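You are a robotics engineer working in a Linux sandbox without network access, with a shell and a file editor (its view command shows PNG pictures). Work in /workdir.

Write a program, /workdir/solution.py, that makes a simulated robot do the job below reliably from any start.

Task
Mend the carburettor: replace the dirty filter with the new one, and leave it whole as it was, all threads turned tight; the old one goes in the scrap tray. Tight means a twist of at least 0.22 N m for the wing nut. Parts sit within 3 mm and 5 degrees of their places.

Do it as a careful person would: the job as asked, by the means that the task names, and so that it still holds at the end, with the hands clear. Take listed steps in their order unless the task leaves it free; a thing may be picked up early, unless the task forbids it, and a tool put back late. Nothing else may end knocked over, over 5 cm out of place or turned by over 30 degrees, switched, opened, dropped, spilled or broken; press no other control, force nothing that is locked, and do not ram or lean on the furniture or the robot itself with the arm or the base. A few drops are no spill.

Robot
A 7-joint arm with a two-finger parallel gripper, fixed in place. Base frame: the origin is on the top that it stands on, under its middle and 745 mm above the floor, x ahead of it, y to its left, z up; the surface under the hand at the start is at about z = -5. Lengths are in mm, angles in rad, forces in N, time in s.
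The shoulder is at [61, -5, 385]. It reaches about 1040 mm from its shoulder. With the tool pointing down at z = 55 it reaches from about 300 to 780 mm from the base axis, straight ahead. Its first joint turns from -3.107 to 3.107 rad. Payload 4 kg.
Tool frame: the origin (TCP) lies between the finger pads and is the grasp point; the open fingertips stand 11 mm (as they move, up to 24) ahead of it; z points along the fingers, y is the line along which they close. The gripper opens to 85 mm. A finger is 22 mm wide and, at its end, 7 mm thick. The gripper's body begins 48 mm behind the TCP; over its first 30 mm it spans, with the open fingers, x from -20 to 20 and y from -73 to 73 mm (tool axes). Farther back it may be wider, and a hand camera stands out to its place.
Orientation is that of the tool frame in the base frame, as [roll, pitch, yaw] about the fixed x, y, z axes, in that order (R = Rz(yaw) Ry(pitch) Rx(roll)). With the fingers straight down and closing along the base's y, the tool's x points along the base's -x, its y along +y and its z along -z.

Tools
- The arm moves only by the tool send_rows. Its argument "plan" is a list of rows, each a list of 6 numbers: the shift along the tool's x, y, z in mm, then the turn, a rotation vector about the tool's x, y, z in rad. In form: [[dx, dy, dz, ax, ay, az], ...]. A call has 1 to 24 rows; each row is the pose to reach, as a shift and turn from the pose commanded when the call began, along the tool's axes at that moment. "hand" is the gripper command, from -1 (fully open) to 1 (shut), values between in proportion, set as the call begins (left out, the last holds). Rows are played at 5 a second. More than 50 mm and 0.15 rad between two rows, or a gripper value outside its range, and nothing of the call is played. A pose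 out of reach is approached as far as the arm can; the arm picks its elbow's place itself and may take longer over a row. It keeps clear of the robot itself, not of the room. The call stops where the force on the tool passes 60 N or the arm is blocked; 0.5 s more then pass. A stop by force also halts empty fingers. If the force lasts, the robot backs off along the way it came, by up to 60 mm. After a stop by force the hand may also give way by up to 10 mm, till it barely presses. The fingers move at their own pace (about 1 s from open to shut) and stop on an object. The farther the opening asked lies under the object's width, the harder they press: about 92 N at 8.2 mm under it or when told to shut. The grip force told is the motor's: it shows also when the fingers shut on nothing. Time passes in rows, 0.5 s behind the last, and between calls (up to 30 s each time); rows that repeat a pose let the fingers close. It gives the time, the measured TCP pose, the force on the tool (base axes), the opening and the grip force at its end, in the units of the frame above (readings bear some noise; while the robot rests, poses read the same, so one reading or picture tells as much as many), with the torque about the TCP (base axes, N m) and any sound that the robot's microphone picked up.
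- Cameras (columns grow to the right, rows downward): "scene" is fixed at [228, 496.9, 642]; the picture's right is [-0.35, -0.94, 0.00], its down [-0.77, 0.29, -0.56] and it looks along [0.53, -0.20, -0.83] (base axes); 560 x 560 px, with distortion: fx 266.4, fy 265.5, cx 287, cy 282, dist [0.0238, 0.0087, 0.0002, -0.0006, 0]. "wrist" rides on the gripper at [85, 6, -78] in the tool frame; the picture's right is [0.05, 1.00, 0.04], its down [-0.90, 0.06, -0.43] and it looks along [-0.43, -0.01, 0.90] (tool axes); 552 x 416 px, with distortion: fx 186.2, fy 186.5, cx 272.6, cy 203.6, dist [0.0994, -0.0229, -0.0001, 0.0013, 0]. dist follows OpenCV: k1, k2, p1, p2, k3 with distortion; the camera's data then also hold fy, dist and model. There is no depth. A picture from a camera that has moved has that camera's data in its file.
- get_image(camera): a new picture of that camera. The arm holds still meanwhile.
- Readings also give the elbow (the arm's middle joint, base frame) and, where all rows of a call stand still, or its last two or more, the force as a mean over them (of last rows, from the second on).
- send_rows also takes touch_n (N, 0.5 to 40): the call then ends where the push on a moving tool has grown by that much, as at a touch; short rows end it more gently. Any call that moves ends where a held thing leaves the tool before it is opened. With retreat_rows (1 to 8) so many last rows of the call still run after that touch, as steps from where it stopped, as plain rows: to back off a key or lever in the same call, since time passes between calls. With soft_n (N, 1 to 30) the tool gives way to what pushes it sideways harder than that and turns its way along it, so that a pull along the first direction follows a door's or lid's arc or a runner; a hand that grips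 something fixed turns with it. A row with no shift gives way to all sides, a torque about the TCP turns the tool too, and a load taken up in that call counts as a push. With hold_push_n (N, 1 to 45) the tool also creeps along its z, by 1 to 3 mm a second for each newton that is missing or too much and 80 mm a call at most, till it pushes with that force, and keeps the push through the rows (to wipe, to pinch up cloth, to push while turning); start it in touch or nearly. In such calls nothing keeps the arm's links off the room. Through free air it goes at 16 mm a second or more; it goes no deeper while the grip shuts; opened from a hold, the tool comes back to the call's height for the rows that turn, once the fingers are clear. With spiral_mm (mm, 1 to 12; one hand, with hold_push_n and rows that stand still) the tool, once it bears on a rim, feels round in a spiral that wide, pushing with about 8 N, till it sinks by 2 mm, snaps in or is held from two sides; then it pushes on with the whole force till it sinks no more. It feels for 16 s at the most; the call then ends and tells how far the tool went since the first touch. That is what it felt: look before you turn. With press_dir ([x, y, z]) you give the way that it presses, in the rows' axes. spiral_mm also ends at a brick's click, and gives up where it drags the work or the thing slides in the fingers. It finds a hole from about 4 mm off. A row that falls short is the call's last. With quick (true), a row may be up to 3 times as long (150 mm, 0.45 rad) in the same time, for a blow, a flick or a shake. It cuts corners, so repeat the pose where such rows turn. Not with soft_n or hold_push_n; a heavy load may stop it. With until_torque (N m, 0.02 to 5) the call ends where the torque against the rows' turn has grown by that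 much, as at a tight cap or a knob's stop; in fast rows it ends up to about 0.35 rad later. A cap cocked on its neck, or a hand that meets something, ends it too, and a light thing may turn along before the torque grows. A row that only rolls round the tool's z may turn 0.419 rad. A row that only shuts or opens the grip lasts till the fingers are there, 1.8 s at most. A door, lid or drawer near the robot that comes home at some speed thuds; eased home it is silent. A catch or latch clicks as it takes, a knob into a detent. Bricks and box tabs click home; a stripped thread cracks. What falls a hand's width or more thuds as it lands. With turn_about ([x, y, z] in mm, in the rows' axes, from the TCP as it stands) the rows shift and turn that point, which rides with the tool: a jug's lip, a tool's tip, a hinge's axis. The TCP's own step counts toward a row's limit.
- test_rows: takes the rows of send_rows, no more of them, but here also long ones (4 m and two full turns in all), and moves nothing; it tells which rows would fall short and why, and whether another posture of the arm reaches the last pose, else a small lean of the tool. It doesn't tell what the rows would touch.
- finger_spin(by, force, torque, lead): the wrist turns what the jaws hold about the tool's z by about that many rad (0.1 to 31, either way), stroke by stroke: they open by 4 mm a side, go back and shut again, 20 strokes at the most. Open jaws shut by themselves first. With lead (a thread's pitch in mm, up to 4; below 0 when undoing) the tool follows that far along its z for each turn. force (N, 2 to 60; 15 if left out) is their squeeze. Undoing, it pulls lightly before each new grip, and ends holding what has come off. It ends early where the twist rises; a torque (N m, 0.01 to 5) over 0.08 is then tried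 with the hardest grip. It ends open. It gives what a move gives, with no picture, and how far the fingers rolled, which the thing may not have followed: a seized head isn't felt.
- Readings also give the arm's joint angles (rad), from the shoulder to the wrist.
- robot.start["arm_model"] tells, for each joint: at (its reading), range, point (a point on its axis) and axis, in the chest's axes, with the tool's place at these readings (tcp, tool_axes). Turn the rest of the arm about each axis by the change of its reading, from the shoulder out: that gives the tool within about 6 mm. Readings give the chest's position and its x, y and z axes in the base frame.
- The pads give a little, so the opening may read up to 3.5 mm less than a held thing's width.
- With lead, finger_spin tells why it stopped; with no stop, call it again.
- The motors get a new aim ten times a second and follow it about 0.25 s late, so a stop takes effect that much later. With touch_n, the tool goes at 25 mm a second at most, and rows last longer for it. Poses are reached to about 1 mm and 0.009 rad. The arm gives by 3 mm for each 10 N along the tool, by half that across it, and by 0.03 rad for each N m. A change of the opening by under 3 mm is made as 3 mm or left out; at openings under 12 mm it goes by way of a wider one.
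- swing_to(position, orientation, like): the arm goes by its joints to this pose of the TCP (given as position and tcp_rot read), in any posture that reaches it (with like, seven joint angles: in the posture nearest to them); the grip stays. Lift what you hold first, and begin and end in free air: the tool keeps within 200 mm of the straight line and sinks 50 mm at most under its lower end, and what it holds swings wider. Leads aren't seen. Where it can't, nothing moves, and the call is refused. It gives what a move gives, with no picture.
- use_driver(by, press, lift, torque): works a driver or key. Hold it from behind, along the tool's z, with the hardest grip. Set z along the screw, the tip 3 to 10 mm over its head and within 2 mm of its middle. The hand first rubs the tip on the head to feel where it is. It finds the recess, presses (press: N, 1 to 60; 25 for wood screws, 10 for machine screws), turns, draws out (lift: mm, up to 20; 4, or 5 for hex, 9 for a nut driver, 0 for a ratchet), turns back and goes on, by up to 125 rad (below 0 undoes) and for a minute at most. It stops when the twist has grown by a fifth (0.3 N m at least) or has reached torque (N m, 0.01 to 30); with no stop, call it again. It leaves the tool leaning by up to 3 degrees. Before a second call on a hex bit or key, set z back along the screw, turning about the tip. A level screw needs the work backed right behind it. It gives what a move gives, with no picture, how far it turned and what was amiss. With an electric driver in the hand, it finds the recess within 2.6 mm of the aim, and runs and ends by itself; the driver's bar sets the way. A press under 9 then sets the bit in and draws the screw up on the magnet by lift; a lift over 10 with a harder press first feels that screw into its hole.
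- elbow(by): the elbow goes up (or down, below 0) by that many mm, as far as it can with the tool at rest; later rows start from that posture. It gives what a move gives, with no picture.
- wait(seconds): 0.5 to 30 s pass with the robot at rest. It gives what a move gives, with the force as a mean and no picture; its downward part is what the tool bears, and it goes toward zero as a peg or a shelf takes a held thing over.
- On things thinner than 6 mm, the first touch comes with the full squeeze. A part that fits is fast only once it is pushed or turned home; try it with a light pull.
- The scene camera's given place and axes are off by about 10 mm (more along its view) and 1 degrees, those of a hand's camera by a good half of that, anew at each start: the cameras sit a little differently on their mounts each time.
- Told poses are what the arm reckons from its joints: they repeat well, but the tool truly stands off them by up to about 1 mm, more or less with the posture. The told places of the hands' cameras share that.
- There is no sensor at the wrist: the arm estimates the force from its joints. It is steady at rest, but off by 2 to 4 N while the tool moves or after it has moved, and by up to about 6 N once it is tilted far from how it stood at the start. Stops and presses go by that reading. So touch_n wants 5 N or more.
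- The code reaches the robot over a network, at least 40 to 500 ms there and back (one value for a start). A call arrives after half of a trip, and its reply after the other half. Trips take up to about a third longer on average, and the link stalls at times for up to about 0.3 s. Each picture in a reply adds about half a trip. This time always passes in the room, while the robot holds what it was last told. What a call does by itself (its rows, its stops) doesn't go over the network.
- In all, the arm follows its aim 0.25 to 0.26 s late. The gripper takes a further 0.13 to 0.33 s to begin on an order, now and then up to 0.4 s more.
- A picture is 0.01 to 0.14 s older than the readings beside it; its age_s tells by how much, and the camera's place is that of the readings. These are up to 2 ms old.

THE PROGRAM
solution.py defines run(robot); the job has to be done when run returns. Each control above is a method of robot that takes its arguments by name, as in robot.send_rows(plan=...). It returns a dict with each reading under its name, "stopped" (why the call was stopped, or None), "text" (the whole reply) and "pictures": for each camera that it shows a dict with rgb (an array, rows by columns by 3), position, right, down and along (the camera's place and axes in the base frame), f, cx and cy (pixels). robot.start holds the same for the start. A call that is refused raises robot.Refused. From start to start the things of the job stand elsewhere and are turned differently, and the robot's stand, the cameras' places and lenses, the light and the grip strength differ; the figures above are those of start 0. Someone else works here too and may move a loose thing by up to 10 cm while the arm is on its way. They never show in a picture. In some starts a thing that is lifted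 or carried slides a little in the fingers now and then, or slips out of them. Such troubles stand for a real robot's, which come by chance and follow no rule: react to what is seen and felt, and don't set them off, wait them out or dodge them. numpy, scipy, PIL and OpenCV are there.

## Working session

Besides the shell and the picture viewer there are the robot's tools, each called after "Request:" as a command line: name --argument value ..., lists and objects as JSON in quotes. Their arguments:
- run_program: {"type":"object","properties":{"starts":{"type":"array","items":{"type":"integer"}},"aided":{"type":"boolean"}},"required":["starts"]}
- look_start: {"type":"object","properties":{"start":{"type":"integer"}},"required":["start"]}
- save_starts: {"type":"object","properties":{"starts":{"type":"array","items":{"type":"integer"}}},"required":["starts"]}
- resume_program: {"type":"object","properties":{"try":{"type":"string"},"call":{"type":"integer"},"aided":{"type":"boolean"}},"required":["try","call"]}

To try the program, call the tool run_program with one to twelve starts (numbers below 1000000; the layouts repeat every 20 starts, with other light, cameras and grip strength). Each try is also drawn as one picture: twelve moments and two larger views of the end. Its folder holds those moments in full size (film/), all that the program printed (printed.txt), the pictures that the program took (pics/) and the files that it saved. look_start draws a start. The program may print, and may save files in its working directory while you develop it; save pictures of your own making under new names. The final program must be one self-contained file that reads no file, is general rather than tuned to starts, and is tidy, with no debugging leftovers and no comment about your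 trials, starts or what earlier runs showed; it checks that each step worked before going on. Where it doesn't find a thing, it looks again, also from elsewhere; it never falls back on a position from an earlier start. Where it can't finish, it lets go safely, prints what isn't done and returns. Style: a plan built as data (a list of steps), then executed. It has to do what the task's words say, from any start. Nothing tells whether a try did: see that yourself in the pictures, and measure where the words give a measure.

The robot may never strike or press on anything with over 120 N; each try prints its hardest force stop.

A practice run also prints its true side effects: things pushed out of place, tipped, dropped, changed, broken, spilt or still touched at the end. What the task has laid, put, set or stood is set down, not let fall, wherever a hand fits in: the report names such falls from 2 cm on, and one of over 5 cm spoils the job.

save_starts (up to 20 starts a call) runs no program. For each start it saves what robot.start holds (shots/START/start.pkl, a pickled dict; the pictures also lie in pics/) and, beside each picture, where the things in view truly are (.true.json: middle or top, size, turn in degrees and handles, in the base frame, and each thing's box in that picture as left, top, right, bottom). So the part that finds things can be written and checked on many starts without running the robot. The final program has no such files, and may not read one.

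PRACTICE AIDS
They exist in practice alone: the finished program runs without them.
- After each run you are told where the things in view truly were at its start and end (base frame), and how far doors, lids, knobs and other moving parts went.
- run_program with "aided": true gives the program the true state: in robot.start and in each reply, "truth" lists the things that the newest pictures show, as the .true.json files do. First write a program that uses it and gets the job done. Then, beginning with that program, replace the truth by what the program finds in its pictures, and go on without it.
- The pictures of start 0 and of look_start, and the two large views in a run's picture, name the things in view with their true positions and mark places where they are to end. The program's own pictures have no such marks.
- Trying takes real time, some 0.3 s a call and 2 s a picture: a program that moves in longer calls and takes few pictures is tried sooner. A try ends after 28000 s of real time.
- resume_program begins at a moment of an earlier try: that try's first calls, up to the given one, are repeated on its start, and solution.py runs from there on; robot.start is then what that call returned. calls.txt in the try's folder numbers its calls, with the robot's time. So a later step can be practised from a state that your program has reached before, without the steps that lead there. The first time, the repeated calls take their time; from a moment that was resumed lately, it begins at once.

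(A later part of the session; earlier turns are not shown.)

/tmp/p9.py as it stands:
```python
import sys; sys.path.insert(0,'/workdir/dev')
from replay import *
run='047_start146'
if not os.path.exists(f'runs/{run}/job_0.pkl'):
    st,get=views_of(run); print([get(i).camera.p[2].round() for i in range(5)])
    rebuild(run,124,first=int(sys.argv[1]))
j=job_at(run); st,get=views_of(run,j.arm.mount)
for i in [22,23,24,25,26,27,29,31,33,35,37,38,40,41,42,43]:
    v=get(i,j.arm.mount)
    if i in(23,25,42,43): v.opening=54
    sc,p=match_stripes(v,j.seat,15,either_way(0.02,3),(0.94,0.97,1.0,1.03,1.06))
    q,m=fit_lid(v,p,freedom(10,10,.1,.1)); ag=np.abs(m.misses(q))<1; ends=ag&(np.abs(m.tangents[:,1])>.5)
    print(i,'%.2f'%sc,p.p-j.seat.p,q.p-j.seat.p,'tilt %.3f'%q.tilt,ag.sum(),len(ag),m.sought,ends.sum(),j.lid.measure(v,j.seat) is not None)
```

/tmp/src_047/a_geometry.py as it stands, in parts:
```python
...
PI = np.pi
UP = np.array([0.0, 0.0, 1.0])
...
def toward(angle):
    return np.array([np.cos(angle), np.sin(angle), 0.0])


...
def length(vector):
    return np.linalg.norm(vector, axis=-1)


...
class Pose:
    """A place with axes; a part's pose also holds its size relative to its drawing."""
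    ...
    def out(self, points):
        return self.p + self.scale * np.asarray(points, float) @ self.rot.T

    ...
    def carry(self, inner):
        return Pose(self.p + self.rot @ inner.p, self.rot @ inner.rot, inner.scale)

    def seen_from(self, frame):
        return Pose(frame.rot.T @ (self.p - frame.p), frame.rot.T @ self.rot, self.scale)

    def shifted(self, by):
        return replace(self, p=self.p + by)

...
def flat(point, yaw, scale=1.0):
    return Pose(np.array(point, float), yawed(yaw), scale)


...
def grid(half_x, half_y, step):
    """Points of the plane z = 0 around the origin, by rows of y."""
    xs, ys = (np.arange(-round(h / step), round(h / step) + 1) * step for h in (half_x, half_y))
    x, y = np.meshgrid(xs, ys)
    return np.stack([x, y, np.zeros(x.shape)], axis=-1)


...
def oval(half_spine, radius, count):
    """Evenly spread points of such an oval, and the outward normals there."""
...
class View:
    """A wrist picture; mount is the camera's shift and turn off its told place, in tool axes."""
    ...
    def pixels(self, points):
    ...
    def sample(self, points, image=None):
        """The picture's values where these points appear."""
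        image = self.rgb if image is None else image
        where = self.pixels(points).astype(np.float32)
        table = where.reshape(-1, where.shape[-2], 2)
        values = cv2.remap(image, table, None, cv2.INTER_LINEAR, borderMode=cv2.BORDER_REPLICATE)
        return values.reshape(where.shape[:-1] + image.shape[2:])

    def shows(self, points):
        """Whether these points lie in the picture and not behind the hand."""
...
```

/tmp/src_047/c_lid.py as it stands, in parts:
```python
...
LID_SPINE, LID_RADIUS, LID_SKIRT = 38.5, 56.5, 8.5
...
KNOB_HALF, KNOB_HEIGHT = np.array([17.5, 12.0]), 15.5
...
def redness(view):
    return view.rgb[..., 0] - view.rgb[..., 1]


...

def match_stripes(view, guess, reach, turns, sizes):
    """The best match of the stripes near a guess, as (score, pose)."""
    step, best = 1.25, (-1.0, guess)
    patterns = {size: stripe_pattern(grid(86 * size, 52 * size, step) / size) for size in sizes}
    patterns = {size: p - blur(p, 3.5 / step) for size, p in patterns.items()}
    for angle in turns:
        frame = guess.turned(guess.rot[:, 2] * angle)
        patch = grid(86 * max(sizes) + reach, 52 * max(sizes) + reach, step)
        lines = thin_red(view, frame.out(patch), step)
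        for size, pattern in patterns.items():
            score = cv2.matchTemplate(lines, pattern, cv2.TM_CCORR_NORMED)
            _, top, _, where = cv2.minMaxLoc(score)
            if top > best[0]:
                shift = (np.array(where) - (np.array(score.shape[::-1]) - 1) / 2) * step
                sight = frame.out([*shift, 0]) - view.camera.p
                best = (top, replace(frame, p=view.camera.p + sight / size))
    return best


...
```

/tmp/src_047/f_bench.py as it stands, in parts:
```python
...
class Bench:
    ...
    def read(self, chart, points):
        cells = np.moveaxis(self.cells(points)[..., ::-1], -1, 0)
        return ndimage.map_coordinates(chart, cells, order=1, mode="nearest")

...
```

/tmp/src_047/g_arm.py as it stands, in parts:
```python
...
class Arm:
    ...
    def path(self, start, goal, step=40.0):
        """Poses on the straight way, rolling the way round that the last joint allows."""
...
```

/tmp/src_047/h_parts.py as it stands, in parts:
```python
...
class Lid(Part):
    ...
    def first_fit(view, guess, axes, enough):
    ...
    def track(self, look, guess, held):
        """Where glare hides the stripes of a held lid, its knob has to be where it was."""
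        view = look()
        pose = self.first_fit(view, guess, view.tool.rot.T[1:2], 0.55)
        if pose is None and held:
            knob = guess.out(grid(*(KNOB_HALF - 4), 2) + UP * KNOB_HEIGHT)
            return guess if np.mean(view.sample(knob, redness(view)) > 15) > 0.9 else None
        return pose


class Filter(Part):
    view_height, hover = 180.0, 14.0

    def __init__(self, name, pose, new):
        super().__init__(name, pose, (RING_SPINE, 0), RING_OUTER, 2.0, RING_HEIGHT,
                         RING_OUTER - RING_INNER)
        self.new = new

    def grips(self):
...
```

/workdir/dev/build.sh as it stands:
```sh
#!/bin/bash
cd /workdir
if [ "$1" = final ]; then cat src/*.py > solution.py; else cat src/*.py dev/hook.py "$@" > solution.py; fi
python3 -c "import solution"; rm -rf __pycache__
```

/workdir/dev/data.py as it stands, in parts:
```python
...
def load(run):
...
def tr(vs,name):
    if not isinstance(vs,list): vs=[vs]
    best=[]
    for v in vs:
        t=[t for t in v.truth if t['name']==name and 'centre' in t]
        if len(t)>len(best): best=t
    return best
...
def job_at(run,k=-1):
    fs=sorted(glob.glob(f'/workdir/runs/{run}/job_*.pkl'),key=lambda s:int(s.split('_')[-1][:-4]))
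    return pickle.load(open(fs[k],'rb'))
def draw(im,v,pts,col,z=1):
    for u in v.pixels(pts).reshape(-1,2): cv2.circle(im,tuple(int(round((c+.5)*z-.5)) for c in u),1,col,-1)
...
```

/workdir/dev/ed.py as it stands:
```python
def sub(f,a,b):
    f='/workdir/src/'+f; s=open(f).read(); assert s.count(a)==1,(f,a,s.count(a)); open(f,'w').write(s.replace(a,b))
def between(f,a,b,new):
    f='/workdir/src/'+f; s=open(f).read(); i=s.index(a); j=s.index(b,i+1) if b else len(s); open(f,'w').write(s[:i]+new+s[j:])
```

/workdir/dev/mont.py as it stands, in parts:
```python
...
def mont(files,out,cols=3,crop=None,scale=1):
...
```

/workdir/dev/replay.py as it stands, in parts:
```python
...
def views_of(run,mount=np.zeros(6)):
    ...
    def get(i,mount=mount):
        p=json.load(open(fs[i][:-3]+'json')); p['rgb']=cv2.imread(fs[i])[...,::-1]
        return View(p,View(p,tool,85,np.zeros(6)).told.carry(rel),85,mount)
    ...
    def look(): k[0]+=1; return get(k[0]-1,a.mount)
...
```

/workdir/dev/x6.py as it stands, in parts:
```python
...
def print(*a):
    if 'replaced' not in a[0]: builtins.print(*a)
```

```bash
cd /workdir; python3 /tmp/p9.py 1
```

```text
[np.float64(401.0), np.float64(442.0), np.float64(349.0), np.float64(347.0), np.float64(318.0)]
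[18] [ 271.34 -633.71  120.7 ] 1.0366325526560176 [-8.8  -4.17 -3.6  -0.    0.01  0.02] -2.555610510800477 [array([ 314.56, -592.46,  131.07]), array([ 228.13, -674.95,  131.07])]
22 0.84 [ 0.89 -0.94  0.  ] [ 0.65 -1.48  0.37] tilt 0.003 79 79 84 12 True
23 0.50 [ 3.54  1.84 -5.65] [ 1.19 -1.39 -0.63] tilt 0.018 27 27 53 3 False
24 0.89 [ 0.89 -0.94  0.  ] [ 0.66 -1.47  0.56] tilt 0.007 84 84 84 12 True
25 0.52 [14.91 10.65  0.  ] [14.47 11.13 -0.53] tilt 0.024 28 30 54 0 False
26 0.78 [ 0.89 -0.94  0.  ] [ 0.69 -1.32  0.61] tilt 0.011 63 63 84 9 False
27 0.78 [ 0.89 -0.94  0.  ] [ 0.86 -1.54  0.28] tilt 0.002 75 75 84 12 True
29 0.79 [ 0.89 -0.94  0.  ] [ 0.46 -0.98  0.39] tilt 0.009 65 65 76 7 True
31 0.89 [ 0.89 -0.94  0.  ] [ 0.47 -1.22  0.49] tilt 0.005 84 84 84 12 True
33 0.22 [ 7.82  2.5  -7.35] [ 7.11  3.18 -6.56] tilt 0.019 3 3 3 2 False
35 0.86 [ 0.89 -0.94  0.  ] [ 0.43 -0.85  0.27] tilt 0.010 79 79 79 12 True
37 0.76 [ 0.89 -0.94  0.  ] [ 0.53 -1.27 -0.23] tilt 0.016 67 67 69 11 True
38 0.85 [ 0.89 -0.94  0.  ] [ 0.37 -0.82  0.34] tilt 0.010 78 78 78 12 True
40 0.86 [ 0.89 -0.94  0.  ] [ 0.47 -1.19  0.13] tilt 0.010 74 75 80 8 True
41 0.85 [ 0.89 -0.94  0.  ] [ 0.74 -1.41  0.17] tilt 0.002 79 79 84 12 True
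42 0.53 [ 2.73 -0.98  0.  ] [ 1.56 -1.21 -0.4 ] tilt 0.013 32 32 53 4 False
43 0.52 [ 0.89 -0.94  0.  ] [ 0.93 -1.25 -0.25] tilt 0.010 35 35 45 6 True
```

```bash
cd /workdir; python3 - <<'E'
import sys; sys.path.insert(0,'dev')
from ed import *
between('h_parts.py','''        """Where glare hides the stripes of a held lid''','class Filter(Part):','''        """Where glare hides its stripes, its knob has to be where it was."""
        view = look()
        pose = self.first_fit(view, guess, view.tool.rot.T[1:2], 0.55)
        return pose or (guess if shows_knob(view, guess) else None)


''')
sub('c_lid.py','def match_stripes(view, guess','''def shows_knob(view, lid):
    """Whether the picture is redder at the knob of a lid in this pose than along its rim."""
    red, rim = redness(view), lid.out(oval(LID_SPINE, LID_RADIUS - 7, 60)[0])
    plain = view.sample(rim, red)[view.shows(rim)]
    knob = view.sample(lid.out(grid(*(KNOB_HALF - 4), 2) + UP * KNOB_HEIGHT), red)
    return len(plain) > 10 and np.mean(knob > np.median(plain) + 12) > 0.9


def match_stripes(view, guess''')
E
cat > /tmp/p10.py <<'E'
import sys; sys.path.insert(0,'/workdir/dev')
from replay import *
def stat(view,lid):
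    red, rim = redness(view), lid.out(oval(LID_SPINE, LID_RADIUS - 7, 60)[0])
    plain = view.sample(rim, red)[view.shows(rim)]
    knob = view.sample(lid.out(grid(*(KNOB_HALF - 4), 2) + UP * KNOB_HEIGHT), red)
    return len(plain),int(np.median(plain)),int(np.percentile(knob,10))
def neg(v,p): return [sum(bool(shows_knob(v,p.shifted(toward(a)*d))) for a in np.arange(12)*PI/6) for d in (2,6,10,20,40,70,100)]
run='047_start146'; j=job_at(run); st,get=views_of(run,j.arm.mount)
for i in (23,25,42,43):
    v=get(i,j.arm.mount); v.opening=54; print(i,stat(v,j.seat),neg(v,j.seat))
for r in ('013_start6','015_start0','016_start0','019_start19','021_start19'):
    for v in load('runs/'+r):
        t=tr(v,'air cleaner lid')
        if 'track' in v.tag and t and length(np.array(t[0]['centre'])-v.tool.p)<70:
            t=t[0]; g=flat(np.array(t['centre'])-UP*3.3,np.radians(t['yaw']),job_at(r).seat.scale if glob.glob(f'runs/{r}/job*') else 1.0)
            p=Lid.first_fit(v,g,g.rot.T[:2],0.55)
            if p: print(r,v.tag[-22:],stat(v,p),neg(v,p))
E
python3 /tmp/p10.py 2>&1 | awk 'NR<5||NR%2' | head -24
```

```text
23 (32, 0, 44) [12, 4, 0, 0, 0, 0, 0]
25 (32, 0, 47) [12, 4, 0, 0, 0, 0, 0]
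42 (32, 0, 45) [12, 4, 0, 0, 0, 0, 0]
43 (29, 0, 49) [12, 4, 0, 0, 0, 0, 1]
```

```bash
cd /workdir; diff -r /tmp/src_047 src; cat > /tmp/p11.py <<'E'
import sys; sys.path.insert(0,'/workdir/dev')
from replay import *
exec(open('/tmp/p10.py').read().split("run='047")[0])
st=pickle.load(open('/workdir/shots/146/start.pkl','rb'))
tool=Pose(np.array(st['position'],float),Rotation.from_euler('xyz',st['tcp_rot']).as_matrix())
rel=tool.seen_from(View(st['pictures']['wrist'],tool,85,np.zeros(6)).told)
for s,x,y,z,a in [(135,588,-265,123,94),(140,580,251,116,130),(141,585,-231,114,92),(142,616,224,114,132),(143,590,-204,110,96),(144,627,-281,111,86),(145,570,-283,120,89),(147,568,-175,112,95),(148,621,-86,122,95),(149,571,-178,116,93),(150,646,-132,121,92)]:
    fs=sorted(glob.glob(f'/workdir/runs/047_start{s}/pics/*wrist.png'),key=lambda f:int(f.split("/")[-1].split("_")[0])); out=[]
    for f in fs[18:40]:
        p=json.load(open(f[:-3]+'json')); p['rgb']=cv2.imread(f)[...,::-1]
        v=View(p,View(p,tool,85,np.zeros(6)).told.carry(rel),30,np.zeros(6))
        d=v.tool.p-[x,y,z]
        if length(d[:2])<20 and d[2]<75:
            for up in (0,22):
                g=flat([x,y,z-3.3+up],np.radians(a)); q=Lid.first_fit(v,g,[np.zeros(3)],0.55)
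                if q: out.append(stat(v,q)); break
    print(s,out,flush=True)
E
timeout 550 python3 /tmp/p11.py
```

```text
diff -r /tmp/src_047/c_lid.py src/c_lid.py
43a44,51
> def shows_knob(view, lid):
>     """Whether the picture is redder at the knob of a lid in this pose than along its rim."""
>     red, rim = redness(view), lid.out(oval(LID_SPINE, LID_RADIUS - 7, 60)[0])
>     plain = view.sample(rim, red)[view.shows(rim)]
>     knob = view.sample(lid.out(grid(*(KNOB_HALF - 4), 2) + UP * KNOB_HEIGHT), red)
>     return len(plain) > 10 and np.mean(knob > np.median(plain) + 12) > 0.9
> 
> 
diff -r /tmp/src_047/h_parts.py src/h_parts.py
119c119
<         """Where glare hides the stripes of a held lid, its knob has to be where it was."""
---
>         """Where glare hides its stripes, its knob has to be where it was."""
122,125c122
<         if pose is None and held:
<             knob = guess.out(grid(*(KNOB_HALF - 4), 2) + UP * KNOB_HEIGHT)
<             return guess if np.mean(view.sample(knob, redness(view)) > 15) > 0.9 else None
<         return pose
---
>         return pose or (guess if shows_knob(view, guess) else None)
135 []
140 [(49, 0, 81), (39, 0, 49), (42, 1, 11), (41, -1, 28)]
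141 [(45, 0, 76), (36, 0, 43), (36, -1, 28), (39, -1, 6)]
142 []
143 [(53, 2, 59), (40, 2, 34), (40, 2, 22), (44, 3, 4)]
144 [(45, 3, 41), (45, 4, 27), (45, 3, 27)]
145 [(39, 6, 79), (34, 9, 49), (34, 7, 34), (34, 9, 32)]
147 [(52, 5, 70), (38, 8, 46), (41, 7, 18), (41, 10, 17)]
148 [(43, 1, 45), (43, 1, 33)]
149 [(52, 0, 77), (38, 0, 43), (42, 1, 11), (42, 5, 18)]
150 [(45, 5, 38), (45, 5, 29)]
```

```bash
cd /workdir; python3 - <<'E'
s=open('/tmp/p11.py').read()
s=s.replace("st=pickle","""ims=[]
def stat(v,lid):
    v.opening=35 if abs(v.tool.rot[:,1]@lid.rot[:,0])>.7 else 24
    red, rim = redness(v), lid.out(oval(LID_SPINE, LID_RADIUS - 7, 60)[0])
    plain = v.sample(rim, red)[v.shows(rim)]; P=lid.out(grid(*(KNOB_HALF - 4), 2) + UP * KNOB_HEIGHT)
    knob = v.sample(P, red)[v.shows(P)]
    im=cv2.resize(u8(v.rgb),None,fx=2,fy=2); draw(im,v,P[v.shows(P)][::2],(0,255,0),2); c=(v.pixels(P).mean((0,1))*2).astype(int); ims.append(im[c[1]-70:c[1]+70,c[0]-90:c[0]+90])
    return int(np.median(plain)),len(knob),int(np.percentile(knob,10)),int(np.percentile(knob,25))
st=pickle""",1).replace("d[2]<75","20<d[2]<45").replace("(0,22)","(22,)")
open('/tmp/p12.py','w').write(s+"mont(ims,'/tmp/m.png',7)\n")
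E
timeout 550 python3 /tmp/p12.py
```

```text
135 []
140 [(0, 108, 49, 54)]
141 [(0, 135, 43, 49), (-1, 135, 28, 35)]
142 []
143 []
144 []
145 [(7, 120, 39, 43)]
147 [(7, 126, 36, 40)]
148 [(3, 133, 31, 48)]
149 [(0, 135, 43, 47)]
150 []
```

View /tmp/m.png

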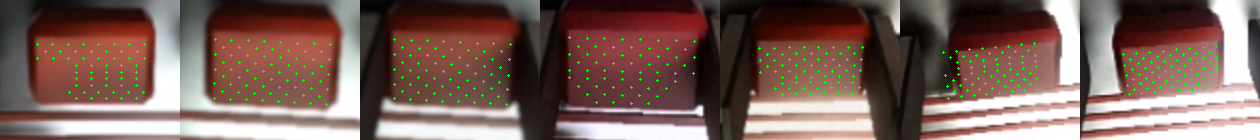

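```bash
cd /workdir; sed -i 's/np.median(plain) + 12) > 0.9/np.median(plain) + 8) > 0.9/' src/c_lid.py; python3 /tmp/p10.py | head -4; dev/build.sh final; awk 'length>100' solution.py; wc -l solution.py; cp solution.py /tmp/final_048.py; rm -rf /tmp/src_048; cp -r src /tmp/src_048
```

```text
23 (32, 0, 44) [12, 4, 0, 0, 0, 0, 0]
25 (32, 0, 47) [12, 4, 0, 0, 0, 0, 0]
42 (32, 0, 45) [12, 4, 0, 0, 0, 0, 0]
43 (29, 0, 49) [12, 4, 0, 0, 0, 0, 2]
1934 solution.py
```

Request:
run_program --starts '[151,152,153,154,155,156,157,158,159,162,164,166]'

```text
start 151: the program ran to its end; ended at 1116 s after 538 calls; force stops 0; side effects: none; picture: runs/049_start151/film.png
truly, at the start (base frame, mm): new filter middle [534.0, -343.0, 19.0], turned 90.0 degrees; air cleaner lid middle [516.0, -155.0, 122.0], turned 96.0 degrees; wing nut middle [522.0, -215.0, 129.0], turned -126.0 degrees; wing nut middle [509.0, -96.0, 128.0], turned 96.0 degrees; dirty filter middle [516.0, -155.0, 93.0], turned 96.0 degrees; scrap tray top [519.0, 76.0, 0.0], turned 99.0 degrees; scrap tray middle [519.0, 76.0, 10.0], turned 99.0 degrees; carburettor leaflet middle [259.0, -74.0, 129.0], turned 90.0 degrees
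truly, at the end (base frame, mm): new filter middle [516.0, -156.0, 93.0], turned -84.0 degrees; air cleaner lid middle [516.0, -156.0, 122.0], turned 96.0 degrees; wing nut middle [522.0, -215.0, 128.0], turned -156.0 degrees; wing nut middle [509.0, -96.0, 128.0], turned -166.0 degrees; dirty filter middle [521.0, 75.0, 22.0], turned -81.0 degrees; scrap tray top [519.0, 76.0, 0.0], turned 99.0 degrees; carburettor leaflet middle [259.0, -74.0, 129.0], turned 90.0 degrees; scrap tray middle [519.0, 76.0, 10.0], turned 99.0 degrees
truly, parts that move: blue kit box left front ear turns from 90 (shut) to 0 (open) degrees: -0 at the start, -0 to -0 on the way, -0 at the end; blue kit box left side turns from 90 (shut) to 0 (open) degrees: 0 at the start, 0 to 0 on the way, 0 at the end; blue kit box inner wall turns from 90 (shut) to 0 (open) degrees: 0 at the start, 0 to 0 on the way, 0 at the end; blue kit box wall top turns from 90 (shut) to 0 (open) degrees: -0 at the start, -0 to -0 on the way, -0 at the end
screw the right wing nut tight: the fingers miss the right wing nut
The filter is replaced and both wing nuts are tight.

start 152: the program ran to its end; ended at 1510 s after 692 calls; force stops 0; side effects: none; picture: runs/049_start152/film.png
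truly, at the start (base frame, mm): new filter middle [658.0, -344.0, 12.0], turned -52.0 degrees; air cleaner lid middle [597.0, -111.0, 114.0], turned 94.0 degrees; wing nut middle [601.0, -169.0, 119.0], turned 94.0 degrees; wing nut middle [593.0, -52.0, 119.0], turned 94.0 degrees; dirty filter middle [597.0, -111.0, 84.0], turned 94.0 degrees; scrap tray top [603.0, 116.0, -6.0], turned 99.0 degrees; scrap tray middle [603.0, 116.0, 6.0], turned 99.0 degrees; carburettor leaflet middle [308.0, 29.0, 123.0], turned 90.0 degrees
truly, at the end (base frame, mm): new filter middle [597.0, -111.0, 84.0], turned 94.0 degrees; air cleaner lid middle [597.0, -111.0, 114.0], turned 95.0 degrees; wing nut middle [601.0, -169.0, 119.0], turned 15.0 degrees; wing nut middle [593.0, -52.0, 119.0], turned 131.0 degrees; dirty filter middle [614.0, 118.0, 16.0], turned -81.0 degrees; scrap tray top [603.0, 116.0, -6.0], turned 99.0 degrees; carburettor leaflet middle [308.0, 29.0, 123.0], turned 90.0 degrees; scrap tray middle [603.0, 116.0, 6.0], turned 99.0 degrees
truly, parts that move: blue kit box left front ear turns from 90 (shut) to 0 (open) degrees: -0 at the start, -0 to -0 on the way, -0 at the end; blue kit box inner wall turns from 90 (shut) to 0 (open) degrees: -0 at the start, -0 to -0 on the way, -0 at the end; blue kit box front wall turns from 90 (shut) to 0 (open) degrees: -0 at the start, -0 to -0 on the way, -0 at the end; blue kit box left side turns from 90 (shut) to 0 (open) degrees: 0 at the start, 0 to 0 on the way, 0 at the end; blue kit box wall top turns from 90 (shut) to 0 (open) degrees: -0 at the start, -0 to -0 on the way, -0 at the end
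take off the lid: stopped in row 24: the force on the tool changed by as much as was asked; the commanded pose now lies on the row's line, as far along as the tool got
take off the lid: stopped in row 13: the force on the tool changed by as much as was asked; the commanded pose now lies on the row's line, as far along as the tool got
take off the lid: stopped in row 6: the force on the tool changed by as much as was asked; the commanded pose now lies on the row's line, as far along as the tool got
take off the lid: stopped in row 2: the force on the tool changed by as much as was asked; the commanded pose now lies on the row's line, as far along as the tool got
take off the lid: stopped in row 22: the force on the tool changed by as much as was asked; the commanded pose now lies on the row's line, as far along as the tool got
The filter is replaced and both wing nuts are tight.

start 153: the program ran to its end; ended at 1153 s after 480 calls; force stops 0; side effects: none; picture: runs/049_start153/film.png
truly, at the start (base frame, mm): new filter middle [672.0, -444.0, 16.0], turned 57.0 degrees; air cleaner lid middle [642.0, -209.0, 118.0], turned 96.0 degrees; wing nut middle [648.0, -268.0, 125.0], turned 143.0 degrees; wing nut middle [636.0, -150.0, 125.0], turned -140.0 degrees; dirty filter middle [642.0, -209.0, 89.0], turned 96.0 degrees; scrap tray top [638.0, 33.0, -2.0], turned 110.0 degrees; carburettor leaflet middle [385.0, -103.0, 126.0], turned 106.0 degrees; scrap tray middle [638.0, 33.0, 8.0], turned 110.0 degrees
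truly, at the end (base frame, mm): new filter middle [642.0, -209.0, 89.0], turned -85.0 degrees; air cleaner lid middle [642.0, -210.0, 118.0], turned 96.0 degrees; wing nut middle [648.0, -268.0, 124.0], turned 89.0 degrees; wing nut middle [636.0, -150.0, 124.0], turned 102.0 degrees; dirty filter middle [632.0, 41.0, 20.0], turned 110.0 degrees; scrap tray top [638.0, 33.0, -2.0], turned 110.0 degrees; carburettor leaflet middle [385.0, -103.0, 126.0], turned 106.0 degrees; scrap tray middle [638.0, 33.0, 8.0], turned 110.0 degrees
truly, parts that move: blue kit box left front ear turns from 90 (shut) to 0 (open) degrees: -0 at the start, -0 to -0 on the way, -0 at the end; blue kit box inner wall turns from 90 (shut) to 0 (open) degrees: -0 at the start, -0 to -0 on the way, -0 at the end; blue kit box front wall turns from 90 (shut) to 0 (open) degrees: -0 at the start, -0 to -0 on the way, -0 at the end; blue kit box left side turns from 90 (shut) to 0 (open) degrees: 0 at the start, 0 to 0 on the way, 0 at the end; blue kit box wall top turns from 90 (shut) to 0 (open) degrees: -0 at the start, -0 to -0 on the way, -0 at the end
The filter is replaced and both wing nuts are tight.

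start 154: the program ran to its end; ended at 1237 s after 504 calls; force stops 0; side effects: none; picture: runs/049_start154/film.png
truly, at the start (base frame, mm): new filter middle [558.0, -402.0, 15.0], turned 11.0 degrees; air cleaner lid middle [579.0, -135.0, 116.0], turned 95.0 degrees; wing nut middle [583.0, -193.0, 121.0], turned 95.0 degrees; wing nut middle [574.0, -78.0, 122.0], turned 171.0 degrees; dirty filter middle [579.0, -135.0, 86.0], turned 95.0 degrees; scrap tray top [551.0, 121.0, -3.0], turned 96.0 degrees; carburettor leaflet middle [369.0, -5.0, 126.0], turned 103.0 degrees; scrap tray middle [551.0, 121.0, 7.0], turned 96.0 degrees
truly, at the end (base frame, mm): new filter middle [579.0, -135.0, 86.0], turned 95.0 degrees; air cleaner lid middle [579.0, -135.0, 116.0], turned 95.0 degrees; wing nut middle [583.0, -193.0, 121.0], turned 150.0 degrees; wing nut middle [574.0, -78.0, 121.0], turned 172.0 degrees; dirty filter middle [548.0, 129.0, 19.0], turned 96.0 degrees; scrap tray top [551.0, 121.0, -3.0], turned 96.0 degrees; carburettor leaflet middle [369.0, -5.0, 126.0], turned 103.0 degrees; scrap tray middle [551.0, 121.0, 7.0], turned 96.0 degrees
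truly, parts that move: blue kit box left front ear turns from 90 (shut) to 0 (open) degrees: -0 at the start, -0 to -0 on the way, -0 at the end; blue kit box left side turns from 90 (shut) to 0 (open) degrees: 0 at the start, 0 to 0 on the way, 0 at the end; blue kit box left back ear turns from 90 (shut) to 0 (open) degrees: 0 at the start, 0 to 0 on the way, 0 at the end
The filter is replaced and both wing nuts are tight.

start 155: the program ran to its end; ended at 1173 s after 509 calls; force stops 0; side effects: none; picture: runs/049_start155/film.png
truly, at the start (base frame, mm): new filter middle [582.0, -474.0, 21.0], turned -87.0 degrees; air cleaner lid middle [588.0, -265.0, 123.0], turned 94.0 degrees; wing nut middle [592.0, -324.0, 128.0], turned 94.0 degrees; wing nut middle [584.0, -206.0, 130.0], turned 122.0 degrees; dirty filter middle [588.0, -265.0, 94.0], turned 94.0 degrees; scrap tray top [575.0, -15.0, 3.0], turned 86.0 degrees; scrap tray middle [575.0, -15.0, 14.0], turned 86.0 degrees; carburettor leaflet middle [303.0, -179.0, 131.0], turned 85.0 degrees
truly, at the end (base frame, mm): new filter middle [588.0, -265.0, 94.0], turned 94.0 degrees; air cleaner lid middle [589.0, -264.0, 123.0], turned 94.0 degrees; wing nut middle [592.0, -324.0, 128.0], turned -162.0 degrees; wing nut middle [584.0, -206.0, 128.0], turned -148.0 degrees; dirty filter middle [576.0, -15.0, 25.0], turned -94.0 degrees; scrap tray top [575.0, -15.0, 3.0], turned 86.0 degrees; carburettor leaflet middle [303.0, -179.0, 131.0], turned 85.0 degrees; scrap tray middle [575.0, -15.0, 14.0], turned 86.0 degrees
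truly, parts that move: blue kit box inner wall turns from 90 (shut) to 0 (open) degrees: 0 at the start, 0 to 0 on the way, 0 at the end; blue kit box left front ear turns from 90 (shut) to 0 (open) degrees: 0 at the start, 0 to 0 on the way, 0 at the end; blue kit box wall top turns from 90 (shut) to 0 (open) degrees: 0 at the start, 0 to 0 on the way, 0 at the end; blue kit box front wall turns from 90 (shut) to 0 (open) degrees: -0 at the start, -0 to -0 on the way, -0 at the end; blue kit box left side turns from 90 (shut) to 0 (open) degrees: 0 at the start, 0 to 0 on the way, 0 at the end; blue kit box right front ear turns from 90 (shut) to 0 (open) degrees: 0 at the start, 0 to 0 on the way, 0 at the end
The filter is replaced and both wing nuts are tight.

start 156: the program ran to its end; ended at 1060 s after 487 calls; force stops 0; side effects: none; picture: runs/049_start156/film.png
truly, at the start (base frame, mm): new filter middle [740.0, 185.0, 16.0], turned -132.0 degrees; air cleaner lid middle [552.0, 342.0, 114.0], turned 136.0 degrees; wing nut middle [592.0, 302.0, 121.0], turned 80.0 degrees; wing nut middle [511.0, 382.0, 119.0], turned 136.0 degrees; dirty filter middle [552.0, 342.0, 86.0], turned 136.0 degrees; scrap tray top [384.0, 520.0, -2.0], turned 140.0 degrees; carburettor leaflet middle [277.0, 287.0, 127.0], turned 125.0 degrees; scrap tray middle [384.0, 520.0, 9.0], turned 140.0 degrees
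truly, at the end (base frame, mm): new filter middle [552.0, 342.0, 86.0], turned 136.0 degrees; air cleaner lid middle [551.0, 342.0, 114.0], turned 136.0 degrees; wing nut middle [592.0, 302.0, 119.0], turned 155.0 degrees; wing nut middle [511.0, 382.0, 119.0], turned 165.0 degrees; dirty filter middle [391.0, 528.0, 20.0], turned -40.0 degrees; scrap tray top [384.0, 520.0, -2.0], turned 140.0 degrees; carburettor leaflet middle [277.0, 287.0, 127.0], turned 125.0 degrees; scrap tray middle [384.0, 520.0, 9.0], turned 140.0 degrees
truly, parts that move: blue kit box inner wall turns from 90 (shut) to 0 (open) degrees: 0 at the start, 0 to 0 on the way, 0 at the end; blue kit box front wall turns from 90 (shut) to 0 (open) degrees: -0 at the start, -0 to -0 on the way, -0 at the end; blue kit box left back ear turns from 90 (shut) to 0 (open) degrees: 0 at the start, 0 to 0 on the way, 0 at the end; blue kit box left front ear turns from 90 (shut) to 0 (open) degrees: -0 at the start, -0 to -0 on the way, -0 at the end; blue kit box left side turns from 90 (shut) to 0 (open) degrees: 0 at the start, 0 to 0 on the way, 0 at the end; blue kit box wall top turns from 90 (shut) to 0 (open) degrees: -0 at the start, -0 to -0 on the way, -0 at the end
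The filter is replaced and both wing nuts are tight.

start 157: the program ran to its end; ended at 1019 s after 496 calls; force stops 0; side effects: none; picture: runs/049_start157/film.png
truly, at the start (base frame, mm): new filter middle [556.0, -499.0, 18.0], turned -14.0 degrees; air cleaner lid middle [539.0, -201.0, 120.0], turned 93.0 degrees; wing nut middle [542.0, -260.0, 126.0], turned 93.0 degrees; wing nut middle [537.0, -143.0, 127.0], turned -158.0 degrees; dirty filter middle [539.0, -201.0, 91.0], turned 93.0 degrees; scrap tray top [558.0, 39.0, 1.0], turned 75.0 degrees; carburettor leaflet middle [251.0, -31.0, 129.0], turned 87.0 degrees
truly, at the end (base frame, mm): new filter middle [540.0, -202.0, 91.0], turned 92.0 degrees; air cleaner lid middle [540.0, -201.0, 120.0], turned 93.0 degrees; wing nut middle [542.0, -260.0, 126.0], turned -22.0 degrees; wing nut middle [537.0, -143.0, 126.0], turned 161.0 degrees; dirty filter middle [562.0, 39.0, 23.0], turned -105.0 degrees; scrap tray top [558.0, 39.0, 1.0], turned 75.0 degrees; carburettor leaflet middle [251.0, -31.0, 129.0], turned 87.0 degrees; scrap tray middle [558.0, 39.0, 12.0], turned 75.0 degrees
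truly, parts that move: blue kit box left front ear turns from 90 (shut) to 0 (open) degrees: -0 at the start, -0 to -0 on the way, -0 at the end; blue kit box inner wall turns from 90 (shut) to 0 (open) degrees: -0 at the start, -0 to -0 on the way, -0 at the end; blue kit box wall top turns from 90 (shut) to 0 (open) degrees: -0 at the start, -0 to -0 on the way, -0 at the end; blue kit box front wall turns from 90 (shut) to 0 (open) degrees: -0 at the start, -0 to -0 on the way, -0 at the end
survey the bench: the new filter is nowhere to be seen
The filter is replaced and both wing nuts are tight.

start 158: the program ran to its end; ended at 1002 s after 485 calls; force stops 0; side effects: none; picture: runs/049_start158/film.png
truly, at the start (base frame, mm): new filter middle [529.0, -385.0, 17.0], turned 135.0 degrees; air cleaner lid middle [553.0, -170.0, 118.0], turned 90.0 degrees; wing nut middle [554.0, -229.0, 124.0], turned 90.0 degrees; wing nut middle [553.0, -112.0, 124.0], turned 90.0 degrees; dirty filter middle [553.0, -170.0, 89.0], turned 90.0 degrees; scrap tray top [558.0, 92.0, -1.0], turned 71.0 degrees; kit box leaflet middle [294.0, -551.0, 127.0], turned -90.0 degrees; carburettor leaflet middle [292.0, -69.0, 127.0], turned 84.0 degrees
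truly, at the end (base frame, mm): new filter middle [553.0, -170.0, 89.0], turned -90.0 degrees; air cleaner lid middle [553.0, -170.0, 118.0], turned 90.0 degrees; wing nut middle [554.0, -229.0, 124.0], turned -146.0 degrees; wing nut middle [553.0, -112.0, 124.0], turned 62.0 degrees; dirty filter middle [561.0, 91.0, 21.0], turned -108.0 degrees; scrap tray top [558.0, 92.0, -1.0], turned 71.0 degrees; carburettor leaflet middle [292.0, -69.0, 127.0], turned 84.0 degrees; scrap tray middle [558.0, 92.0, 9.0], turned 71.0 degrees
truly, parts that move: blue kit box left side turns from 90 (shut) to 0 (open) degrees: 0 at the start, 0 to 0 on the way, 0 at the end; blue kit box left front ear turns from 90 (shut) to 0 (open) degrees: -0 at the start, -0 to -0 on the way, -0 at the end; blue kit box left lid wing turns from 90 (shut) to 0 (open) degrees: 0 at the start, 0 to 0 on the way, 0 at the end
The filter is replaced and both wing nuts are tight.

start 159: the program ran to its end; ended at 983 s after 482 calls; force stops 0; side effects: none; picture: runs/049_start159/film.png
truly, at the start (base frame, mm): new filter middle [672.0, -399.0, 14.0], turned -46.0 degrees; air cleaner lid middle [602.0, -233.0, 112.0], turned 96.0 degrees; wing nut middle [608.0, -289.0, 117.0], turned 96.0 degrees; wing nut middle [595.0, -177.0, 117.0], turned 96.0 degrees; dirty filter middle [602.0, -233.0, 84.0], turned 96.0 degrees; scrap tray top [595.0, 12.0, -3.0], turned 97.0 degrees; carburettor leaflet middle [295.0, -158.0, 125.0], turned 93.0 degrees; kit box leaflet middle [384.0, -640.0, 125.0], turned -84.0 degrees
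truly, at the end (base frame, mm): new filter middle [602.0, -233.0, 84.0], turned 96.0 degrees; air cleaner lid middle [602.0, -233.0, 112.0], turned 97.0 degrees; wing nut middle [608.0, -289.0, 117.0], turned 135.0 degrees; wing nut middle [595.0, -177.0, 117.0], turned 132.0 degrees; dirty filter middle [606.0, 14.0, 18.0], turned -83.0 degrees; scrap tray top [595.0, 12.0, -3.0], turned 97.0 degrees; carburettor leaflet middle [295.0, -158.0, 125.0], turned 93.0 degrees; scrap tray middle [595.0, 12.0, 8.0], turned 97.0 degrees
truly, parts that move: blue kit box inner wall turns from 90 (shut) to 0 (open) degrees: -0 at the start, -0 to -0 on the way, -0 at the end; blue kit box left front ear turns from 90 (shut) to 0 (open) degrees: -0 at the start, -0 to -0 on the way, -0 at the end; blue kit box wall top turns from 90 (shut) to 0 (open) degrees: -0 at the start, -0 to -0 on the way, -0 at the end; blue kit box front wall turns from 90 (shut) to 0 (open) degrees: -0 at the start, -0 to -0 on the way, -0 at the end; blue kit box left side turns from 90 (shut) to 0 (open) degrees: 0 at the start, 0 to 0 on the way, 0 at the end
fit the new filter: the new filter is no longer where it was
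The filter is replaced and both wing nuts are tight.

start 162: the program ran to its end; ended at 1147 s after 471 calls; force stops 0; side effects: none; picture: runs/049_start162/film.png
truly, at the start (base frame, mm): new filter middle [767.0, 74.0, 13.0], turned 18.0 degrees; air cleaner lid middle [616.0, 224.0, 114.0], turned 132.0 degrees; wing nut middle [655.0, 180.0, 119.0], turned 132.0 degrees; wing nut middle [577.0, 268.0, 121.0], turned -129.0 degrees; dirty filter middle [616.0, 224.0, 85.0], turned 132.0 degrees; scrap tray top [469.0, 438.0, -5.0], turned 141.0 degrees; carburettor leaflet middle [298.0, 178.0, 124.0], turned 133.0 degrees; scrap tray middle [469.0, 438.0, 7.0], turned 141.0 degrees
truly, at the end (base frame, mm): new filter middle [616.0, 224.0, 85.0], turned -48.0 degrees; air cleaner lid middle [616.0, 224.0, 114.0], turned 132.0 degrees; wing nut middle [655.0, 180.0, 119.0], turned -118.0 degrees; wing nut middle [577.0, 268.0, 119.0], turned -104.0 degrees; dirty filter middle [470.0, 440.0, 17.0], turned -39.0 degrees; scrap tray top [469.0, 438.0, -5.0], turned 141.0 degrees; carburettor leaflet middle [298.0, 178.0, 124.0], turned 133.0 degrees; scrap tray middle [469.0, 438.0, 7.0], turned 141.0 degrees
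truly, parts that move: blue kit box left front ear turns from 90 (shut) to 0 (open) degrees: -0 at the start, -0 to -0 on the way, -0 at the end; blue kit box left side turns from 90 (shut) to 0 (open) degrees: 0 at the start, 0 to 0 on the way, 0 at the end; blue kit box left back ear turns from 90 (shut) to 0 (open) degrees: 0 at the start, 0 to 0 on the way, 0 at the end; blue kit box left lid wing turns from 90 (shut) to 0 (open) degrees: 0 at the start, 0 to 0 on the way, 0 at the end
The filter is replaced and both wing nuts are tight.

start 164: the program ran to its end; ended at 1258 s after 489 calls; force stops 0; side effects: none; picture: runs/049_start164/film.png
truly, at the start (base frame, mm): new filter middle [663.0, -485.0, 12.0], turned 125.0 degrees; air cleaner lid middle [627.0, -281.0, 111.0], turned 86.0 degrees; wing nut middle [623.0, -339.0, 117.0], turned -171.0 degrees; wing nut middle [632.0, -224.0, 118.0], turned 52.0 degrees; dirty filter middle [627.0, -281.0, 83.0], turned 86.0 degrees; scrap tray top [642.0, -17.0, -6.0], turned 87.0 degrees; carburettor leaflet middle [375.0, -142.0, 123.0], turned 97.0 degrees; scrap tray middle [642.0, -17.0, 6.0], turned 87.0 degrees
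truly, at the end (base frame, mm): new filter middle [627.0, -281.0, 83.0], turned -95.0 degrees; air cleaner lid middle [627.0, -281.0, 111.0], turned 86.0 degrees; wing nut middle [623.0, -339.0, 117.0], turned -132.0 degrees; wing nut middle [632.0, -224.0, 117.0], turned 51.0 degrees; dirty filter middle [644.0, -16.0, 16.0], turned -93.0 degrees; scrap tray top [642.0, -17.0, -6.0], turned 87.0 degrees; carburettor leaflet middle [375.0, -142.0, 123.0], turned 97.0 degrees; scrap tray middle [642.0, -17.0, 6.0], turned 87.0 degrees
truly, parts that move: blue kit box left front ear turns from 90 (shut) to 0 (open) degrees: -0 at the start, -0 to -0 on the way, -0 at the end; blue kit box inner wall turns from 90 (shut) to 0 (open) degrees: -0 at the start, -0 to -0 on the way, -0 at the end; blue kit box wall top turns from 90 (shut) to 0 (open) degrees: -0 at the start, -0 to -0 on the way, -0 at the end; blue kit box front wall turns from 90 (shut) to 0 (open) degrees: -0 at the start, -0 to -0 on the way, -0 at the end; blue kit box left side turns from 90 (shut) to 0 (open) degrees: 0 at the start, 0 to 0 on the way, 0 at the end
The filter is replaced and both wing nuts are tight.

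start 166: the program ran to its end; ended at 1093 s after 530 calls; force stops 0; side effects: none; picture: runs/049_start166/film.png
truly, at the start (base frame, mm): new filter middle [159.0, -776.0, 20.0], turned -53.0 degrees; air cleaner lid middle [271.0, -634.0, 124.0], turned 44.0 degrees; wing nut middle [228.0, -676.0, 130.0], turned 44.0 degrees; wing nut middle [315.0, -593.0, 131.0], turned 79.0 degrees; dirty filter middle [271.0, -634.0, 94.0], turned 44.0 degrees; scrap tray top [464.0, -497.0, 2.0], turned 56.0 degrees; carburettor leaflet middle [210.0, -395.0, 131.0], turned 35.0 degrees; scrap tray middle [464.0, -497.0, 13.0], turned 56.0 degrees
truly, at the end (base frame, mm): new filter middle [271.0, -634.0, 94.0], turned -136.0 degrees; air cleaner lid middle [270.0, -634.0, 124.0], turned 44.0 degrees; wing nut middle [228.0, -676.0, 130.0], turned -144.0 degrees; wing nut middle [315.0, -593.0, 130.0], turned 42.0 degrees; dirty filter middle [457.0, -494.0, 24.0], turned 56.0 degrees; scrap tray top [464.0, -497.0, 2.0], turned 56.0 degrees; carburettor leaflet middle [210.0, -395.0, 131.0], turned 35.0 degrees; scrap tray middle [464.0, -497.0, 13.0], turned 56.0 degrees
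truly, parts that move: blue kit box inner wall turns from 90 (shut) to 0 (open) degrees: -0 at the start, -0 to -0 on the way, -0 at the end; blue kit box wall top turns from 90 (shut) to 0 (open) degrees: -0 at the start, -0 to -0 on the way, -0 at the end; blue kit box front wall turns from 90 (shut) to 0 (open) degrees: -0 at the start, -0 to -0 on the way, -0 at the end; blue kit box right front ear turns from 90 (shut) to 0 (open) degrees: -0 at the start, -0 to -0 on the way, -0 at the end; blue kit box left front ear turns from 90 (shut) to 0 (open) degrees: -0 at the start, -0 to -0 on the way, -0 at the end
fit the new filter: the new filter bears on something too soon
The filter is replaced and both wing nuts are tight.
```

```bash
cd /workdir && cmp solution.py /tmp/final_048.py && echo same && wc -l solution.py && ls runs | tail -14 && for s in 151 152 157 159 166; do echo "== $s"; cat runs/049_start$s/printed.txt 2>/dev/null | head -30; done
```

```text
same
1934 solution.py
047_start149
047_start150
049_start151
049_start152
049_start153
049_start154
049_start155
049_start156
049_start157
049_start158
049_start159
049_start162
049_start164
049_start166
== 151
screw the right wing nut tight: the fingers miss the right wing nut
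The filter is replaced and both wing nuts are tight.
== 152
take off the lid: stopped in row 24: the force on the tool changed by as much as was asked; the commanded pose now lies on the row's line, as far along as the tool got
take off the lid: stopped in row 13: the force on the tool changed by as much as was asked; the commanded pose now lies on the row's line, as far along as the tool got
take off the lid: stopped in row 6: the force on the tool changed by as much as was asked; the commanded pose now lies on the row's line, as far along as the tool got
take off the lid: stopped in row 2: the force on the tool changed by as much as was asked; the commanded pose now lies on the row's line, as far along as the tool got
take off the lid: stopped in row 22: the force on the tool changed by as much as was asked; the commanded pose now lies on the row's line, as far along as the tool got
The filter is replaced and both wing nuts are tight.
== 157
survey the bench: the new filter is nowhere to be seen
The filter is replaced and both wing nuts are tight.
== 159
fit the new filter: the new filter is no longer where it was
The filter is replaced and both wing nuts are tight.
== 166
fit the new filter: the new filter bears on something too soon
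The filter is replaced and both wing nuts are tight.
```

```bash
cd /workdir && cat dev/sheet.py; ls src; wc -l src/*; grep -n "open(\|pickle\|truth\|start [0-9]\|trial" solution.py
```

```text
import sys,glob,cv2,numpy as np
ims=[]; A=sys.argv[1:]
for run,a,b in zip(A[::3],A[1::3],A[2::3]):
    fs=sorted(glob.glob(f"/workdir/runs/{run}/pics/*wrist.png"),key=lambda f:int(f.split("/")[-1].split("_")[0])); print(run,len(fs))
    for i in range(int(a),min(int(b),len(fs))):
        im=cv2.resize(cv2.imread(fs[i]),None,fx=.5,fy=.5,interpolation=cv2.INTER_AREA); cv2.putText(im,f'{run[-3:]} {i}',(3,15),0,.5,(0,255,0),2); ims.append(im)
while len(ims)%6: ims.append(ims[0]*0)
cv2.imwrite('/tmp/m.png',np.vstack([np.hstack(ims[k:k+6]) for k in range(0,len(ims),6)]))
a_geometry.py
b_fit.py
c_lid.py
d_nut.py
e_ring.py
f_bench.py
g_arm.py
h_parts.py
i_job.py
  212 src/a_geometry.py
  107 src/b_fit.py
  120 src/c_lid.py
   71 src/d_nut.py
   42 src/e_ring.py
  124 src/f_bench.py
  180 src/g_arm.py
  420 src/h_parts.py
  658 src/i_job.py
 1934 total
```

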